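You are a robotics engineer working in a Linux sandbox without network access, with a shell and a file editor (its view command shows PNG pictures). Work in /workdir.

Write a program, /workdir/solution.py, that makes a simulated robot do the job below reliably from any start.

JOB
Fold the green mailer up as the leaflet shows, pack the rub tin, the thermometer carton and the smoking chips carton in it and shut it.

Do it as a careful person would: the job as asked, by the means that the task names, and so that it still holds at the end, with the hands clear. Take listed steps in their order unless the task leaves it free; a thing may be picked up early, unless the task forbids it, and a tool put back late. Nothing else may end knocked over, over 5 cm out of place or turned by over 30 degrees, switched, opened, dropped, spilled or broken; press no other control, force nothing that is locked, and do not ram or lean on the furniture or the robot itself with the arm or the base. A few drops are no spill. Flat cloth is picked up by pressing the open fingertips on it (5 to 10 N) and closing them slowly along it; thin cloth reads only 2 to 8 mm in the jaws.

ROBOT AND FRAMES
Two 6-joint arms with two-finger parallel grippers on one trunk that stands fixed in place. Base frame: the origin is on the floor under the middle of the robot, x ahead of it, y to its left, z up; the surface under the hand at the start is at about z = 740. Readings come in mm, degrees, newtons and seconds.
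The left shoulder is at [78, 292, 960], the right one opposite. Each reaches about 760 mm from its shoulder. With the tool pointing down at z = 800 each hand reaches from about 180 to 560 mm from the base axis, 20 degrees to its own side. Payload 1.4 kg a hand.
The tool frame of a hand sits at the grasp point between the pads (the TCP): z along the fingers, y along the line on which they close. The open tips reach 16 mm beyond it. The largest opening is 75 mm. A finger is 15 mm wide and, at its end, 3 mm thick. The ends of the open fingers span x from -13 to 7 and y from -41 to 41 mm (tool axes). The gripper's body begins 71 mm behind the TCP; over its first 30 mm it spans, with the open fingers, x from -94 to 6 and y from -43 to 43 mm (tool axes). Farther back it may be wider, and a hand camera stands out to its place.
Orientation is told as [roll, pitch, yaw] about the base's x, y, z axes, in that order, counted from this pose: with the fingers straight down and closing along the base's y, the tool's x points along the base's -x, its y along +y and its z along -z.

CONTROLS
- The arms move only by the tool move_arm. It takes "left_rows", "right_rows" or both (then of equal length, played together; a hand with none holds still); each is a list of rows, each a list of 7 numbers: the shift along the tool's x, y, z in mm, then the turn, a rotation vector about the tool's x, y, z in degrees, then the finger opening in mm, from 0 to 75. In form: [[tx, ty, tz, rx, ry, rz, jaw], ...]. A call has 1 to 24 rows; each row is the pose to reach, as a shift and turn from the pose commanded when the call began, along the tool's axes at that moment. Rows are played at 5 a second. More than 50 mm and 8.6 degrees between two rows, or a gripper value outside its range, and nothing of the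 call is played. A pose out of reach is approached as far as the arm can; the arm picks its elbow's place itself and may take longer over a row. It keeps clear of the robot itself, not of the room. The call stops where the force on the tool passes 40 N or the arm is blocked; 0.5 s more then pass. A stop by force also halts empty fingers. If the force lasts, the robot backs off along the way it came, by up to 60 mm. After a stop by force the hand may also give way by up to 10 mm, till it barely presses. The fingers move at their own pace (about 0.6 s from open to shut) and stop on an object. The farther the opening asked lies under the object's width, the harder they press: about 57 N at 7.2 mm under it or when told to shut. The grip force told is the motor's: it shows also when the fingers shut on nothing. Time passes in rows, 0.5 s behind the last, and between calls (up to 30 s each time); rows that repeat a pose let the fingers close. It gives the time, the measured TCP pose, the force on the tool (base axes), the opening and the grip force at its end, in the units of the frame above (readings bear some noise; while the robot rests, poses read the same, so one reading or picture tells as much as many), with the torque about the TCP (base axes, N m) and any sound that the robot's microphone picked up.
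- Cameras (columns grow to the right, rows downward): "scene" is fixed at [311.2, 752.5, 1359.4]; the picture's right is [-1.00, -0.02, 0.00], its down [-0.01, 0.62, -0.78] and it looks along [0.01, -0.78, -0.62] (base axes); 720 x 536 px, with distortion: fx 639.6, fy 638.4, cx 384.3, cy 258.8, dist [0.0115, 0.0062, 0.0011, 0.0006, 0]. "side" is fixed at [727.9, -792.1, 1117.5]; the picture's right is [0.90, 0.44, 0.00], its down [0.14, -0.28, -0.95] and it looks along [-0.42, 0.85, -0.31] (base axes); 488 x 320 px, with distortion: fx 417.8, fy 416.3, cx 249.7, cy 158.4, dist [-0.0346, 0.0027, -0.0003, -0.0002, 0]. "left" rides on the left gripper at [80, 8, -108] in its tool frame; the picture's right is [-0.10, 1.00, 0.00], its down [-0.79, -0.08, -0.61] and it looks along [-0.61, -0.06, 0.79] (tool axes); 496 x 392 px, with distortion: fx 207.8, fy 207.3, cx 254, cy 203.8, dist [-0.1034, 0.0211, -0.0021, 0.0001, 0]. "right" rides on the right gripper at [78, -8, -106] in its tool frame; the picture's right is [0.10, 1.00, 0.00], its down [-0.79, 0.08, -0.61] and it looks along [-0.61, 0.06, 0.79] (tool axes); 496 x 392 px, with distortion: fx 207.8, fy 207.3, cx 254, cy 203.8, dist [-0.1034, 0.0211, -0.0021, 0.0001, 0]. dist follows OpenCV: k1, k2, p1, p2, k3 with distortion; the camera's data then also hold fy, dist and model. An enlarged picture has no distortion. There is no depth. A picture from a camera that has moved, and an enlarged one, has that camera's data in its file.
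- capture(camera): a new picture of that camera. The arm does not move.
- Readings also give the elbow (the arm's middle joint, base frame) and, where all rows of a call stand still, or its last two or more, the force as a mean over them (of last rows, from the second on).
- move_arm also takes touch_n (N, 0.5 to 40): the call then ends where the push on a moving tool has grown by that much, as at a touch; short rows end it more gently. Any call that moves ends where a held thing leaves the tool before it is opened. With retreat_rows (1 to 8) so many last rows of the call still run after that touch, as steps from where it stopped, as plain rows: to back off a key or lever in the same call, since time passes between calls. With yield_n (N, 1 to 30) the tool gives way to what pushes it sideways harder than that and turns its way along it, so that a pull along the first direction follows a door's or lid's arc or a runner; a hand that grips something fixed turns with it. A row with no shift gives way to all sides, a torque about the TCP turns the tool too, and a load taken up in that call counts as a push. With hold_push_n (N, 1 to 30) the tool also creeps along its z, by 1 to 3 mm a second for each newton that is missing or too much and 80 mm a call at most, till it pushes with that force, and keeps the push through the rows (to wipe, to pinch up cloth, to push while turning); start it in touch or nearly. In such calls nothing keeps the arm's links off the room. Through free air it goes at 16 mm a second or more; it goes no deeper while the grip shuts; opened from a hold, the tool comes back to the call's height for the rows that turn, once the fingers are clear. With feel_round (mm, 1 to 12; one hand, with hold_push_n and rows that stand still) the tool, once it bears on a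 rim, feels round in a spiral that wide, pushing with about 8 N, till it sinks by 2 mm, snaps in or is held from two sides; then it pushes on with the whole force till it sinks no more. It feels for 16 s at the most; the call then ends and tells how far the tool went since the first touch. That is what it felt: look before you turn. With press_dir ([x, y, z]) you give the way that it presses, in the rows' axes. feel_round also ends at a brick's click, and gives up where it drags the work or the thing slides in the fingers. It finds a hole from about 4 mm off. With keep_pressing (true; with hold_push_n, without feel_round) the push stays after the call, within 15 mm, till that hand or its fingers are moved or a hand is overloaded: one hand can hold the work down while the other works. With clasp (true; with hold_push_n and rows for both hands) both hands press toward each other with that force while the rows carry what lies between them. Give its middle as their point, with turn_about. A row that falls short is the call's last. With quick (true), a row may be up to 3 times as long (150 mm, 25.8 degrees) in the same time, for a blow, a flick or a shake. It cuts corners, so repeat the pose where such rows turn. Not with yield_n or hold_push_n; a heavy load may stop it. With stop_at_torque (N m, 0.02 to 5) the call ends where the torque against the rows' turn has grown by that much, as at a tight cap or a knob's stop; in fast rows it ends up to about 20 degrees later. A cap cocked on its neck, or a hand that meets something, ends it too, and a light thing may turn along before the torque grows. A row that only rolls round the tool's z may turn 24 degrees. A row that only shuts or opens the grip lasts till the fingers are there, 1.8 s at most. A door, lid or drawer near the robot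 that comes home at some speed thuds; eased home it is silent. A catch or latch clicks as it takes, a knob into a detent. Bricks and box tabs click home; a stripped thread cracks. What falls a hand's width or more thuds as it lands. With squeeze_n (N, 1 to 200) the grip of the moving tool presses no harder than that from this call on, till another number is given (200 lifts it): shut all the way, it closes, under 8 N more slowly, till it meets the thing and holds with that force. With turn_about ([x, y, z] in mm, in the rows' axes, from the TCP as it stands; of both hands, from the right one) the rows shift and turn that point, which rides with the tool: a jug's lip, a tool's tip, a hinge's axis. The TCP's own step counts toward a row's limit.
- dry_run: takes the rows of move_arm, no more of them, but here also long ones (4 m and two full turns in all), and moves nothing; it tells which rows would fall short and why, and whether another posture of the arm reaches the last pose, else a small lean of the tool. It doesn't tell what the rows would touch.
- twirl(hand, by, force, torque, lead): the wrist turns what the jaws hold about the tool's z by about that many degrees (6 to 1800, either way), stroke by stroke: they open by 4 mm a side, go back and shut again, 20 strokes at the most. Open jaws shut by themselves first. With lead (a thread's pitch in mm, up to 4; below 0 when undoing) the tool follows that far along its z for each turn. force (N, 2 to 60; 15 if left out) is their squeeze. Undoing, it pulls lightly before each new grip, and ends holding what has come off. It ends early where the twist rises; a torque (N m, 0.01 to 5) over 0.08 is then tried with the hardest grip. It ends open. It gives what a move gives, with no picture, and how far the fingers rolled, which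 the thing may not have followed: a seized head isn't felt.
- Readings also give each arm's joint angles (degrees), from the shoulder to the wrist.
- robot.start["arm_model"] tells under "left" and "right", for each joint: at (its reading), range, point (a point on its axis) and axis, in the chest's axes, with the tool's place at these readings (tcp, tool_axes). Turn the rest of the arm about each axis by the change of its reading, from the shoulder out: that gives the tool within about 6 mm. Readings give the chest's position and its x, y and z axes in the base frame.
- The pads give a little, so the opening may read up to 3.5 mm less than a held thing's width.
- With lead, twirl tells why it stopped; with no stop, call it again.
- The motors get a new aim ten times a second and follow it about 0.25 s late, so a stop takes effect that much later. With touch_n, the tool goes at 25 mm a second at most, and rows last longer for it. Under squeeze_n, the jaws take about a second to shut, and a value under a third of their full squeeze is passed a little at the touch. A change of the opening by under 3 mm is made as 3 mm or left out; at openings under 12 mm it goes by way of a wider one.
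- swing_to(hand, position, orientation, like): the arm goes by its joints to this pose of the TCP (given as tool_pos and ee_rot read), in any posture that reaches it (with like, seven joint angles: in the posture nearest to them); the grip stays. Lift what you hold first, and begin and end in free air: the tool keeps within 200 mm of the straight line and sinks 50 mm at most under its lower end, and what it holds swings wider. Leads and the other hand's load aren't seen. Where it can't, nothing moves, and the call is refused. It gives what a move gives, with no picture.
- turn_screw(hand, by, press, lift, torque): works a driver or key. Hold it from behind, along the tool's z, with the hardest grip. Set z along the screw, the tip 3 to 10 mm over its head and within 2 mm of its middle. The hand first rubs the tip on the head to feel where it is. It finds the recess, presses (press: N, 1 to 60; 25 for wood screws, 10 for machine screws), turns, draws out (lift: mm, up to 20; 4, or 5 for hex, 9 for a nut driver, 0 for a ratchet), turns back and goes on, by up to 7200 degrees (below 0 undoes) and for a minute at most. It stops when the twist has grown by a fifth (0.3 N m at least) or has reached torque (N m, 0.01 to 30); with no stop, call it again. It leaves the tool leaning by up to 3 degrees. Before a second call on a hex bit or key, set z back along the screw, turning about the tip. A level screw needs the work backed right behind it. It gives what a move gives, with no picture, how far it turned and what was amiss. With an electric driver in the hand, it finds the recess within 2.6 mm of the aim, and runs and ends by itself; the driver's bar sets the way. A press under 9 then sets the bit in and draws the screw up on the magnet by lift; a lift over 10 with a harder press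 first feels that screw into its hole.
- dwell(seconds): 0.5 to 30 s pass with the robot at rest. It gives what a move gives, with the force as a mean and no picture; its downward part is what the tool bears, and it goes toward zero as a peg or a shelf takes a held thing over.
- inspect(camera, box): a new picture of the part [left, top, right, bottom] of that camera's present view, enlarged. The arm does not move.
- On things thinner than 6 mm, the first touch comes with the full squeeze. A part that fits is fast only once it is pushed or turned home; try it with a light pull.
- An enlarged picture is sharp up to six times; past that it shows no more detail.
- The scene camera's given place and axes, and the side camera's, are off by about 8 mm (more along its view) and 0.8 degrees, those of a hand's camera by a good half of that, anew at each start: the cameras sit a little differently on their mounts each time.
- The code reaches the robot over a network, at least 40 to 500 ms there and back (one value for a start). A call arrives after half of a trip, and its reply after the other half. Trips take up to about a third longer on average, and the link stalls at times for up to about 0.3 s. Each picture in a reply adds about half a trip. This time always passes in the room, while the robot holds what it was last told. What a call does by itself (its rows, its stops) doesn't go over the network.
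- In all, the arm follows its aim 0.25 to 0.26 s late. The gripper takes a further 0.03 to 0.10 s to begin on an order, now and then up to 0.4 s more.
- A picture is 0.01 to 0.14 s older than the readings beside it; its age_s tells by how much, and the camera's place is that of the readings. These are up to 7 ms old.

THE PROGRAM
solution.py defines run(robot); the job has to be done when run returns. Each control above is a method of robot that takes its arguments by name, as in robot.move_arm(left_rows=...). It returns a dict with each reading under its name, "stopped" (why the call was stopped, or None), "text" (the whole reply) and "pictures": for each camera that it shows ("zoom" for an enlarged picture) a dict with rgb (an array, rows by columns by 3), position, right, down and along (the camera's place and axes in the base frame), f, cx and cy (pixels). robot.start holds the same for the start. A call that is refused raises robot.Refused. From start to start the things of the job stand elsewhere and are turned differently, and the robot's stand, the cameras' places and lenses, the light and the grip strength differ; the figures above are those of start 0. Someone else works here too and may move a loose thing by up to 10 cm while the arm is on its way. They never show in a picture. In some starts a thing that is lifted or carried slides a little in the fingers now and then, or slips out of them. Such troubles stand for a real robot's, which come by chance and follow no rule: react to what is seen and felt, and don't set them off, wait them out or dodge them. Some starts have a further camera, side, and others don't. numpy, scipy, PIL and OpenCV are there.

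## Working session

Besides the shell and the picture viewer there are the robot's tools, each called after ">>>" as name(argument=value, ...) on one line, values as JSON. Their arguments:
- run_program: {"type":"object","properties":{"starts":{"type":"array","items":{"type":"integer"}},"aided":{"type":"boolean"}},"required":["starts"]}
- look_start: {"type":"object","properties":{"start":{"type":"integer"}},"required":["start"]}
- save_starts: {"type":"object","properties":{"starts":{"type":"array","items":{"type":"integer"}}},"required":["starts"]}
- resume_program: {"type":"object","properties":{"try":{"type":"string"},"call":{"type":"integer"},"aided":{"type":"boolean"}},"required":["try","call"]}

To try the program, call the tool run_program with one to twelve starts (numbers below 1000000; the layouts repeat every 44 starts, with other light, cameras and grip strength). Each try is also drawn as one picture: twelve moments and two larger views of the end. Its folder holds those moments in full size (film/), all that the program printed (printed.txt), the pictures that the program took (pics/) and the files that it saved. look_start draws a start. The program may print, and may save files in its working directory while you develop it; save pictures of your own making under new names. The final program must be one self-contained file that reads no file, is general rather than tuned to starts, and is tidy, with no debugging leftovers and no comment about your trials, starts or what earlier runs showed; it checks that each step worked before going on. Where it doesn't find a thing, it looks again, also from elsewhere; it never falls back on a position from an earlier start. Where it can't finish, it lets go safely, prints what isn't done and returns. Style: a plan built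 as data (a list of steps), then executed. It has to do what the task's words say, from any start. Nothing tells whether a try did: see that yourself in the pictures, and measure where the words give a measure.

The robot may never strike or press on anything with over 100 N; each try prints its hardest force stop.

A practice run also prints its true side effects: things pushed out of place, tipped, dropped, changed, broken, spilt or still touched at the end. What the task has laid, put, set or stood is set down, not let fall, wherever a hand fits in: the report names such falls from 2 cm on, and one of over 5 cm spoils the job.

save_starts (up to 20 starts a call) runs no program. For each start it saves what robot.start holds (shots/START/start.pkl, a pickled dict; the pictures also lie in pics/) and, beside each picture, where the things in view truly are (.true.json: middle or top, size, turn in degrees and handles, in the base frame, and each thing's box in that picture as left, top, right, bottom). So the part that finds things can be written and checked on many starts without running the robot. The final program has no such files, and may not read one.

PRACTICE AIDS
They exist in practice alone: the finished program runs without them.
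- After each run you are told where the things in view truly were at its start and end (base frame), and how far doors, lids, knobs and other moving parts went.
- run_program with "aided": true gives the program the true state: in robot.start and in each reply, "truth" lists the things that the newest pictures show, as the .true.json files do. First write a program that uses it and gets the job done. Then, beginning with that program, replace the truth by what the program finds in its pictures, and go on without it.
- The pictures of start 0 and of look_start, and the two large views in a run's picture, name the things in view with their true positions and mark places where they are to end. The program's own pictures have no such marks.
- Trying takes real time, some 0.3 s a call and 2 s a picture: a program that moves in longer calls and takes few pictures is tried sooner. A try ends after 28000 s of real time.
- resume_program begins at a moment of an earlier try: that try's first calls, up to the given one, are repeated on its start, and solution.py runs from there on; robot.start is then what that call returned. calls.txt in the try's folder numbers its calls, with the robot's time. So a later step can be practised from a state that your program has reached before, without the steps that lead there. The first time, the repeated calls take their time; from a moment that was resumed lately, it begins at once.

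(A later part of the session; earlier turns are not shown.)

```bash
cd /workdir && cat exp/rig.py
```

```text
LOG=open('log.txt','a')
def log(*a): print(*a,file=LOG,flush=True)
TIP=np.array([0.5,0,16.]); PT=np.array([6.5,0,16.])
def cs(a): return np.cos(np.radians(a)),np.sin(np.radians(a))
def hand(p,az,tilt,xaz,pt=TIP):
    R=rot([-np.sin(np.radians(az)),np.cos(np.radians(az)),0],-tilt)@rot('z',xaz)@R0
    return pose(np.array(p,float)-R@np.array(pt,float),R)
def lean(p,ax,ay,xaz,pt=PT,last='x'):
    """fingers lean by ax toward +X and by ay toward +Y; the turn about the axis `last` is made last."""
    a,b=rot('x',ay),rot('y',-ax); R=(a@b if last=='x' else b@a)@rot('z',xaz)@R0
    return pose(np.array(p,float)-R@np.array(pt,float),R)
def shifted(T,d): return pose(T[:3,3]+d,T[:3,:3])
class Way:
    def __init__(s,T,F=None,pt=TIP,jaw=None,M=0): s.T,s.F,s.pt,s.jaw,s.M=T,F,pt,jaw,M
def things(r):
    th=r.get('truth',[]); th=th['things'] if isinstance(th,dict) else th
    return {t['name']:t for t in th}
def short(n): return ''.join(w[0] for w in n.split()[2:])
class Rig:
    def __init__(s,robot,state):
        s.r=robot; s.last=robot.start; s.dp={h:np.zeros(3) for h in SG}; s.A={}; s.TA={}; s.goal={}; s.k=0
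        s.__dict__.update({k:(dict((h,np.array(x) if np.ndim(x) else x) for h,x in v.items()) if isinstance(v,dict) else np.array(v)) for k,v in state.items()})
        s.B[2,3]=740; s.bias={h:np.zeros(3) for h in SG}
    def save(s,name):
        st={k:({h:np.array(x).tolist() for h,x in v.items()} if isinstance(v,dict) else v.tolist()) for k,v in s.__dict__.items() if k in('off','X','B','cmd','jaw','dp','A','TA')}
        open(name+'.state','w').write('STATE='+repr(st)+'\n'); log('SAVED',name,'t',s.last.get('time'))
    def true(s,h): return shifted(fk(h,joints(s.last,h)+s.off[h]),s.dp[h])
    def now(s,h): return np.linalg.inv(s.B)@s.true(h)
    def here(s,h,pt=TIP): return (s.now(h)@np.r_[pt,1])[:3]
    def aim(s,h,w):
        T=shifted(s.B@shifted(w.T,s.bias[h]),-s.dp[h]); q=ik(h,T)
        if q is None: raise RuntimeError(f'{h} out of reach {T[:3,3]}')
        if w.F is not None:
            P=T[:3,3]+T[:3,:3]@w.pt; F=s.B[:3,:3]@np.array(w.F,float)
            q=q+np.degrees(np.array([np.cross(a,P-p)@F/1000+a[2]*w.M for p,a in fk(h,q,True)[1]])/[75,75,75,12,10,9])
        q=q-s.off[h]
        if (q<LIM[:,0]+1).any() or (q>LIM[:,1]-1).any(): raise RuntimeError(f'{h} limit {T[:3,3]} {q}')
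        return fk(h,q)
    def to(s,left=None,right=None,step=35,turn=7.5,jaw=None,hold=0,**kw):
        paths={}; s.goal=getattr(s,'goal',{})
        for h,ws in (('left',left),('right',right)):
            if ws is None: continue
            A=s.cmd[h]; j=s.jaw[h] if jaw is None else jaw; out=[]
            for w in (ws if isinstance(ws,list) else [ws]):
                w=w if isinstance(w,Way) else Way(w); T=s.aim(h,w); j1=j if w.jaw is None else w.jaw; s.goal[h]=w.T
                k=max(1,int(np.ceil(max(np.linalg.norm(A[:3,3]-T[:3,3])/step,np.linalg.norm(rv(A[:3,:3].T@T[:3,:3]))/turn))))
                out+=[(interp(A,T,(i+1)/k),j+(j1-j)*(i+1)/k) for i in range(k)]; A,j=T,j1
            paths[h]=out
        n=max(map(len,paths.values()))+hold
        for p in paths.values(): p+=[p[-1]]*(n-len(p))
        i=0
        while i<n:
            a={}
            for h,p in paths.items():
                inv=np.linalg.inv(s.cmd[h]); a[h+'_rows']=[[*map(float,(inv@T)[:3,3]),*map(float,rv((inv@T)[:3,:3])),float(j)] for T,j in p[i:i+24]]
            s.last=s.r.move_arm(**a,**kw); cut=s.last['stopped'] or [l for l in s.last['text'].split('\n') if 'out of reach' in l]
            for l in s.last['text'].split('\n'):
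                if any(t in l for t in('click','thud','sound','heard')): log('   >>',l[:150]); s.clicks=getattr(s,'clicks',0)+('click' in l)
            for h,p in paths.items(): s.cmd[h],s.jaw[h]=p[i:i+24][-1]
            if cut:
                log('STOP',cut)
                for h in paths: s.cmd[h]=read_pose(s.last,h)
                if 'left the tool' not in cut: break
                i+=int(cut.split('row ')[1].split()[0])
                if i>=n: i=n-1
                for h,p in paths.items(): p.insert(i,(interp(s.cmd[h],p[i][0],.5),p[i][1]))
                n+=1
            else: i+=24
        return s.last
    def exact(s,h,T,pt=TIP,tol=1.,axes=(1,1,1),jaw=None):
        s.bias[h]=np.zeros(3)
        for k in range(4):
            s.to(**{h:T},hold=2,jaw=jaw); e=(s.here(h,pt)-(T@np.r_[pt,1])[:3])*axes
            if np.linalg.norm(e)<tol: break
            if k<3: s.bias[h]=np.clip(s.bias[h]-e*(1 if k==0 else .7),[-12,-12,-5],12)
        log('  exact',k,e,s.bias[h]); s.bias[h]=np.zeros(3)
    def rel(s,h,pt=TIP):
        p=s.here(h,pt); F=np.array(s.last.get(h+'_mean force',s.last[h+'_wrist_force']))@s.B[:3,:3]; G=getattr(s,'goal',{}).get(h,s.now(h))
        i=lambda v:','.join(str(int(round(x))) for x in v); return f"{h[0]} {i(p)} e {i(p-(G@np.r_[pt,1])[:3])} F {i(F)} w{s.last[h+'_width']:.0f}"
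    def truth(s,r):
        o=''
        for n,t in things(r).items():
            if n=='green mailer': o=f"M{[int(v) for v in t['centre']]} y{t['yaw']:.0f} t{t['tilt']}"+o
            elif 'now' in t:
                s.TA[short(n)]=t['now']
                if abs(t['now'])>1.5: o+=f" {short(n)}={t['now']:.0f}"
        return o
    def pic(s,*a,**k): pass
    def ang(s,cam='scene'): return s.truth(s.r.capture(camera=cam))
    def look(s,*cams,pt=TIP,slack=(6,2),**free):
        vs=[]; tr=[]
        for c in cams:
            r=s.r.capture(camera=c); p=r['pictures'][c]; s.last=r if 'left_joint angles' in r else s.last; tr.append(s.truth(r))
            vs.append(View(p,s.true(c)@s.X[c],(s.true(c)@np.r_[pt,1])[:3]) if c in SG else View(p,camT(p),s.B[:3,3],(10,1)))
        f=fit_model(vs,s.B,s.A,free,slack,(20,12,6,3,1.5,.8))
        log('  look',cams,f['n'],f['of'],'dB',f['B'][:2,3]-s.B[:2,3],round(rv(s.B[:3,:3].T@f['B'][:3,:3])[2],1),' '.join(f"{n}={f['ang'][n]:.0f}~{f['sd'][n]:.0f}" for n in free),*[(D@np.r_[v.pivot,1])[:3]-v.pivot for D,v in zip(f['D'],vs)],'|',max(tr,key=len))
        if f['n']>80:
            s.B,s.A=f['B'],f['ang']
            for c,D,v in zip(cams,f['D'],vs):
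                if c in SG: s.dp[c]=s.dp[c]+(D@np.r_[v.pivot,1])[:3]-v.pivot
        return f
def press(b,h,H,P=24,jaw=0,top=60,z=5,pt=PT):
    b.to(**{h:H(top)},jaw=jaw); b.to(**{h:H(z+4)},hold=1); b.to(**{h:Way(H(z),[0,0,-4],pt)},step=4); b.to(**{h:Way(H(z),[0,0,-P],pt)},step=10,hold=1); log('  press',b.rel(h,pt))
def lift(b,h,up=50,d=(0,0)):
    T=b.goal.get(h,b.now(h)); b.to(**{h:shifted(T,[0,0,8])},step=12); b.to(**{h:shifted(T,[*d,up])})
def pinch(b,h,E,az,xaz,upto,gap=3.,P=24,S=7,**free):
    u=np.r_[cs(az),0]; sg=np.sign(np.r_[cs(xaz+90),0]@u)
    OU=np.array([.5,37.5*sg,16]); IN=np.array([.5,-39*sg,16]); p=np.r_[E,0]+gap*u
    O=lambda z: hand([p[0],p[1],z],az,-4,xaz,OU)
    q=p-76.3*u
    I=lambda t,f,pt=IN: Way(hand([q[0],q[1],5.5],az,t,xaz,IN),[0,0,-f],pt)
    b.to(**{h:O(45)},jaw=75)
    for k in range(4):
        b.to(**{h:O(14)},hold=3,jaw=75); b.look(h,pt=OU,slack=(15,4),**free)
        b.exact(h,O(8),OU,axes=(1,1,0))
        b.to(**{h:[I(-3.5,0,TIP),I(-3.5,4,TIP)]},hold=1,step=4); b.to(**{h:I(-3,12,TIP)},hold=1,step=6); t0=np.degrees(np.arcsin(b.now(h)[:3,2]@u)); log('  down',b.rel(h,IN),b.here(h,OU),t0); t0=t0-.5-.7*k
        b.to(**{h:I(t0,P)},hold=1,step=10)
        b.to(**{h:I(t0,P)},hold=1,jaw=45,squeeze_n=S); log('  shut',b.rel(h,IN))
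        if b.last[h+'_width']>66: break
        b.to(**{h:I(t0,0)},step=10)
    b.to(**{h:[I(t,P) for t in np.arange(3,upto+1,3)]},hold=1,turn=4); log('  pinch',b.rel(h,IN),b.ang(h))
    b.to(**{h:I(upto,6)},jaw=75,hold=1)
def W(a,r=195,x=52):
    c,s=cs(a); az=np.interp(a,[13,90,170],[155,165,178]); tilt=np.interp(a,[13,90,130,170],[60,60,45,30]); xaz=np.interp(a,[13,70,130,170],[75,90,150,178])
    T=hand([0,0,0],az,tilt,xaz); k=T[:3,2]@[0,-s,c]; d=6+max(0,-k)/abs(T[0,2])*22
    return hand([x,51.5+r*c+d*s,max(7,1.5+r*s-d*c)],az,tilt,xaz)
def FW(a,ft=3.4,fr=None,out=0,x=20):
    c,s=cs(a); er=np.array([0,-c,s]); n=np.array([0,s,c]); k=np.clip((a-65)/15,0,1)
    C=np.array([3,-3.8,11+6*k]); fr=np.interp(a,[15,60],[2.5,0]) if fr is None else fr
    return Way(lean(np.array([x,-51.5,1.5])+(71.5-8*k+out)*er-1.5*n,-28,np.interp(a,[10,90],[22,15]),180,C),ft*n-fr*er,C)
def hold(b,h,x=215,P=26):
    sg=SG[h]; press(b,h,lambda z: lean([-sg*x,0,z],33*sg,0,90-90*sg),P=P,jaw=66)
def support(R,n,jaw=0):
    d=n@R; return np.array([.5+6*np.tanh(3*d[0]),(3.3+jaw/2)*np.tanh(3*d[1]),17.5])
def mirror(w):
    M=np.diag([-1.,1,1]); N=np.diag([1.,-1,1])
    return Way(pose(M@w.T[:3,3],M@w.T[:3,:3]@N),None if w.F is None else M@np.array(w.F,float),N@w.pt,w.jaw)
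def side(h,w):
    if isinstance(w,list): return [side(h,x) for x in w]
    w=w if isinstance(w,Way) else Way(w); return w if h=='right' else mirror(w)
def key(t,K): K=np.array(K,float); return [np.interp(t,K[:,0],K[:,i]) for i in range(1,K.shape[1])]
def poke(p,n,o,f=0,gap=0):
    R=hand([0,0,0],*o)[:3,:3]; pt=support(R,n); return Way(pose(p-gap*n-R@pt,R),f*n,pt)
def EAR(sy,a,f=2.5,gap=0,r=37,z=22,up=0):
    c,s=cs(a); e=np.array([c,-sy*s,0]); n=np.array([-s,-sy*c,0])
    o=key(a,[(0,120,32,18),(70,150,26,18),(140,180,24,18)] if sy<0 else [(0,183,63,100),(70,165,57,75),(140,150,60,60)])
    return poke(np.array([90,sy*53,z+up])+r*e-1.5*n,n,o,f,gap)
def bear(b,h,sy,f=24,top=158):
    def polar(): p=b.here(h,PT); y=p[1]*sy-51.5; return p,np.hypot(y,p[2]-1.5),np.degrees(np.arctan2(p[2]-1.5,y))
    p,r,a=polar(); T=b.now(h)
    for F in np.arange(6,f+1,3):
        c,s=cs(min(top,a+4)); d=np.array([0,-sy*s*.7,c]); d/=np.linalg.norm(d)
        b.to(**{h:Way(shifted(T,np.array([p[0],sy*(51.5+r*c),1.5+r*s])-p),F*d,PT)},hold=1,step=8); a=polar()[2]; log('  bear',F,round(a),b.rel(h,PT),b.ang(h))
        if a>top: break
    b.to(**{h:b.now(h)},step=10)
ROLL=[(0,5,4,49,60,0,0),(1,16,12,49,58,0,0),(2,35,15,49,52,5,0),(3,60,15,48,42,12,0),(4,86,17,48,32,20,40),(5,90,52,48,24,26,72),(6,90,92,49,16,28,0),(7,90,120,51,7,28,0),(8,90,145,53,0,28,0),(9,90,165,55,-5,28,0),(10,90,180,57,-7,28,0)]
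def strip_point(al,be,r):
    u=lambda a: np.array([cs(a)[0],0,cs(a)[1]]); e=u(al+be); n=u(al+be+90)
    return np.array([93.2,0,1.5])+71.1*u(al)+7*u(al+be/3)+r*e-1.5*n,e,n
def SW(t,f=1,y=0):
    al,be,r,tilt,ay,jaw=key(t,ROLL); p,e,n=strip_point(al,be,r); p[1]=y
    p=p-max(0,69.3-r)*np.tan(np.radians(max(0,90-tilt-al-be)))*n
    if t>5: X=94.7+np.interp(t,[5,6,7,10],[30,4,-2,-2]); jaw=min(72,(X-p[0])/cs(tilt)[0] if tilt>0 else (X-p[0])*cs(tilt)[0]-(72-p[2])*cs(tilt)[1])
    R=lean([0,0,0],-tilt,ay,90,last='y')[:3,:3]; pt=np.array([np.interp(t,[1,4],[.5,5]),jaw/2+1.7+1.7*np.tanh(3*n@R[:,1]),17.5])
    F=np.interp(t,[3,5],[1.6,2.5])*n+np.interp(t,[2,3,5,6,8],[-1.5,0,0,1,0])*e if t<=6 else np.array([np.interp(t,[6,8],[-1,0]),0,-3.5])
    return Way(pose(p-R@pt,R),F*f,pt,jaw)
def under(b,h,o):
    U=lambda x,z: side(h,lean([x,0,z],-60,0,90,TIP,last='y')); T=b.goal[o]; c=np.array([-93.*SG[o]*1.,0,0])
    def tipped(a): R=rot('y',-a*SG[o]); return pose(c-R@c,R)@T
    b.to(**{o:[T,tipped(4.5),tipped(9)]},step=8); b.to(**{h:[U(275,90),U(265,12)]},jaw=0,hold=1,squeeze_n=40); log('tipped',b.ang(h)); b.pic(az=-90,el=8,at=(90,0,80),fov=450)
    b.to(**{h:U(220,9)},hold=1,step=15); b.to(**{o:[tipped(4.5),T,Way(T,[0,0,-14],(np.linalg.inv(T)@[-90*SG[o],b.at,0,1])[:3])]},step=8,hold=1)
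def follow(b,h):
    T=b.true(h); T0,B0=b.ref; p,p0=[(X@np.r_[PT,1])[:3] for X in (T,T0)]; R=rot('z',1.15*rv(T[:3,:3]@T0[:3,:3].T)[2])
    b.B=pose(np.r_[(p+R@(B0[:3,3]-p0))[:2],740],R@B0[:3,:3])
def on(A,n,x,y,z=0):
    F=frames(A)[n]; return (F@[x,y,z,1])[:3],F[:3,2]
def go(b,h,w,**k): return b.to(**{h:side(h,w)},**k)
def clamp(b,h,P=18,x=50,z=48,tilt=30):
    def H(a,up=0,f=0):
        p,_=on({'fw':a},'fw',x,-50-z,1.5); return Way(lean(p+[0,0,up],-tilt,90-a,180,TIP,'x'),[0,0,-f])
    a=b.A['fw']; go(b,h,H(a,60),jaw=40); go(b,h,H(a),hold=1); go(b,h,H(a),jaw=0,squeeze_n=25,hold=3); go(b,h,[H(88),H(88,0,P)],step=6,hold=1); b.A['fw']=88
def unclamp(b,h,up=60):
    T=b.goal.get(h,b.now(h)); b.to(**{h:T},step=8); b.to(**{h:T},jaw=30,hold=2); b.to(**{h:shifted(T,[0,0,up])})

def EA(sy,a,wall,f=2.3,gap=0,r=38,up=0):
    n='rbe' if sy>0 else 'rfe'; p,n=on({PANELS[n][0]:wall,n:a},n,90+r,sy*(51.5+np.interp(a,[0,60,140],[22,23,22] if sy>0 else [18,18,18])))
    w=poke(p+[0,0,up],n,key(a,[(0,178,58,100),(70,165,57,80),(170,130,56,48)] if sy>0 else [(0,120,32,18),(70,150,26,18),(170,200,20,18)]),f,gap)
    if sy>0: w.F=w.F-[0,0,f*np.interp(a,[30,90],[0,.5])]
    return w
def ear(b,h,sy,top=168):
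    w=b.A['bw' if sy>0 else 'fw']; a0=min(0,b.A.get(h[0]+('be' if sy>0 else 'fe'),0)); W=lambda a: np.interp(a,[0,60],[w,max(w,88)])
    go(b,h,[hand([200,20,90],165,45,85),EA(1,a0,w,0,18,r=80,up=10)] if sy>0 else [hand([170,-50,100],150,25,30),EA(-1,a0,w,0,18,up=55)],jaw=0); go(b,h,EA(sy,a0,w,0,18),hold=1)
    for t0,t1 in ((a0,110),(110,top)) if sy>0 else ((a0,top),): go(b,h,[EA(sy,t,W(t),np.interp(t,[100,150],[2.3,3])) for t in np.linspace(t0,t1,int((t1-t0)/10)+1)],step=10,hold=1); log('ear',t1,b.rel(h),b.ang(h))
    go(b,h,[EA(sy,t,W(t),0) for t in np.linspace(top,70,7)],step=15); go(b,h,hand([160,5,40],165,55,80) if sy>0 else EA(-1,62,w,0,3,up=70))
def earclamp(b,h,P=12,to=88):
    def H(a,up=0,f=0):
        p,_=on({'bw':a,'rbe':90},'rbe',90+24,51.5+26); T=lean(p+[0,-.5*up,up],0,a-45,90,TIP); return Way(T,[0,0,-f],(np.linalg.inv(T)@[90,45,0,1])[:3])
    a=b.A['bw']; go(b,h,H(a,75),jaw=40); go(b,h,H(a),hold=1); go(b,h,H(a),jaw=0,squeeze_n=30,hold=3); go(b,h,[H(to),H(to,0,P)],step=6,hold=1); b.A['bw']=to

def drag(b,h,goal,P=5,end=26):
    G=b.goal[h]; b.to(**{h:Way(G,[0,0,-P],PT)},hold=1,step=15); T=b.now(h); B0=b.B; D=np.linalg.inv(B0)@goal; p=(T@np.r_[PT,1])[:3]; v=(D@np.r_[p,1])[:3]-p; a=rv(D[:3,:3])[2]
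    at=lambda c: shifted(pose(p-rot('z',c[2])@p,rot('z',c[2]))@G0,[c[0],c[1],0]); G0=shifted(G,(p-(G@np.r_[PT,1])[:3])*[1,1,0])
    want=np.r_[v[:2],a]; got=np.zeros(3); c=np.zeros(3); u=want/(np.linalg.norm(want*[1,1,.87])+1e-6); F=.3*(P+1)*np.r_[u[:2],0]+[0,0,-P]; M=.3*(P+2)*.05*.87*u[2]
    for i in range(6):
        e=want-got
        if np.linalg.norm(e[:2])<4 and abs(e[2])<2: break
        k=int(max(2,np.linalg.norm(e[:2])/12,abs(e[2])/3)); b.to(**{h:[Way(at(c+t*e),F,PT,M=M) for t in np.linspace(0,1,k+1)]},hold=2,step=15); c=c+e
        N=b.now(h); got=np.r_[((N@np.r_[PT,1])[:3]-p)[:2],rv(N[:3,:3]@T[:3,:3].T)[2]]; log('  drag',got,'of',want,b.rel(h,PT))
    b.to(**{h:[Way(at(got),[0,0,-P],PT),Way(at(got),[0,0,-end],PT)]},hold=1,step=15)
    b.B=B0@shifted(pose(p-rot('z',got[2])@p,rot('z',got[2])),[got[0],got[1],0]); b.goal[h]=np.linalg.inv(b.B)@B0@at(got)
def place(x,y=0,yaw=-90): return pose([x,y,740],rot('z',yaw))

def wallclamp(b,h,P=18):
    def H(up=0,f=0): return Way(lean([90,-24,46+up],0,50-up*.2,90,TIP),[0,0,-f])
    go(b,h,H(70),jaw=45); go(b,h,H(),hold=1); go(b,h,H(),jaw=0,squeeze_n=15,hold=3); go(b,h,H(0,P),step=6,hold=1); b.at=-20
def TK(A,a,out=0,r=40,slant=55,flip=1,x=48):
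    F=frames(dict(A,tf=a))['tf']; R=F[:3,:3]@rot('z',slant)@np.array([[0,0,-1.],[-flip,0,0],[0,flip,0]])
    return pose((F@[x,222.2+r,1.5,1])[:3]-R@(TIP+[0,0,out]),R)
def TP(A,a,f=0,gap=0,r=50):
    p,n=on(dict(A,tf=a),'tf',35,222.2+r); az=np.interp(a,[40,140],[172,135]); w=poke(p,n,(az,np.interp(a,[40,140],[50,55]),az),f,gap)
    w.F=w.F+f*np.interp(a,[60,110],[.6,0])*frames(dict(A,tf=a))['tf'][:3,1]*-1; return w
def tuck(b,h,top=138):
    A=dict(b.A); G=lambda a,out=0: TK(dict(A,l=A.get('l',0)+np.interp(a,[0,60],[0,-8])),a,out,slant=45)
    go(b,h,G(0,70),jaw=40); go(b,h,G(0),hold=1); go(b,h,G(0),jaw=0,squeeze_n=25,hold=3); log('grasp',b.rel(h),b.ang('scene')); b.pic(az=0,at=(0,0,120))
    go(b,h,[G(a) for a in np.linspace(0,86,13)],hold=1); log('bent',b.rel(h),b.ang('scene')); b.pic(az=0,at=(0,0,120))
    go(b,h,[G(a) for a in np.linspace(86,44,6)]); go(b,h,G(44),jaw=40,hold=2); go(b,h,G(44,65)); b.A['tf']=42
    go(b,h,[Way(shifted(TP(A,42,0,22).T,[40,0,45]),jaw=0),TP(A,42,0,22)],hold=2); b.look('scene',l=6,tf=10); A=dict(b.A); a0=A['tf']; log('rest',b.ang('scene'))
    go(b,h,[TP(A,a,np.interp(a,[a0,90],[0,3.8])) for a in np.linspace(a0,top,12)],step=12,hold=1); log('pushed',b.rel(h),b.ang('scene')); b.pic(az=0,at=(0,0,120))
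    go(b,h,[TP(A,a,np.interp(a,[70,top],[0,3])) for a in np.linspace(top,60,7)]+[shifted(TP(A,60).T,[110,0,20])],step=15); b.A['tf']=74; log('tuck',b.ang('scene'))
def WG(A,a,f=0,gap=0,r=43,out=0):
    p,n=on(dict(A,rlw=a),'rlw',82+r,168,1.5); L=frames(A)['l']; p=p-n*(4+gap)
    jaw=58 if a<100 else np.clip(-((p-(L@[0,168,0,1])[:3])@-L[:3,2])+np.interp(a,[100,130,170],[12,3,-1.5]),9,58)
    R=L[:3,:3]@rot('x',-90)@hand([0,0,0],np.interp(a,[0,100],[172,180]),78,np.interp(a,[0,100],[172,180]))[:3,:3]; pt=np.array([.5,(jaw/2+1.6)*-np.sign(R[1,1]),16])
    return Way(pose(p+[out,0,out*.3]-R@pt,R),f*n,pt,jaw)
def wing(b,h,top=170):
    A=dict(b.A); a0=min(0,A.get(h[0]+'lw',0)); go(b,h,[WG(A,a0,0,-30,out=60),WG(A,a0,0,14,out=45),WG(A,a0,0,14)],hold=1,squeeze_n=15)
    for t0,t1 in ((a0,90),(90,130),(130,top)): go(b,h,[WG(A,t,np.interp(t,[110,140],[2.8,0])) for t in np.linspace(t0,t1,int((t1-t0)/10)+1)],step=10,hold=2); log('wing',b.rel(h),b.ang(h)); b.pic(az=-30,at=(0,0,100))
    go(b,h,[WG(A,t,0) for t in np.linspace(150,80,5)]+[WG(A,80,out=70)],step=15); b.A[h[0]+'lw']=90; log('wing',b.ang(h))
def FORK(A,phi,tau,lam,gap=0,f=1,r2=36):
    Fs=frames(dict(A,l=phi,tf=tau)); P2=(Fs['tf']@[0,222.2+r2,0,1])[:3]; R=lean([0,0,0],-20,lam,180)[:3,:3]; j=np.array([0,*cs(lam)]); L=Fs['l']
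    C=(L@[0,223.7,0,1])[:3]; n=L[:3,2]; w=max((C-P2)@j+1.5,((C-P2)@n)/(j@n))+gap; sg=np.sign(j@R[:,1])
    pt=np.array([4,-sg*(w/2+.5),17]); return Way(pose(P2-R@pt,R),f*2.2*(n+[0,0,-.5]),pt,min(75,w))
def SHUT(A,phi,r1,f,lam):
    p,n=on(dict(A,l=phi),'l',0,222.2-r1); R=lean([0,0,0],-20,lam,180)[:3,:3]; pt=np.array([5,np.sign(R[1,1])*38.5,17.5]); return Way(pose(p-R@pt,R),f*n,pt,75)
def shut(b,h):
    A=dict(b.A); p0,t0=A.get('l',0),A['tf']; w=FORK(A,p0,t0-8,8,10,0); go(b,h,[Way(shifted(w.T,[110,-20,20]),jaw=w.jaw),Way(shifted(w.T,[0,0,20]),jaw=w.jaw),w],hold=1,squeeze_n=30)
    K=[(0,p0,t0,8,10,0),(1,p0+4,104,8,6,1),(2,20,114,8,3,1),(3,35,117,8,0,1),(4,50,117,20,0,1),(5,64,114,32,0,1)]
    for t in range(5): go(b,h,[FORK(A,*key(x,K)) for x in np.linspace(t,t+1,4)[1:]],step=10,hold=1); log('fork',t+1,b.rel(h),b.ang(h)); b.pic(az=0,el=5,at=(0,0,100),fov=330)
    for phi,f in ((66,3),(78,4),(88,6),(90,12),(90,22),(90,0)): go(b,h,SHUT(A,phi,30,f,30),step=8,hold=1); log('shut',phi,f,b.rel(h),b.ang(h))
    b.pic(az=0,el=5,at=(0,0,100),fov=330); lift(b,h,90); log(b.ang(h))
```

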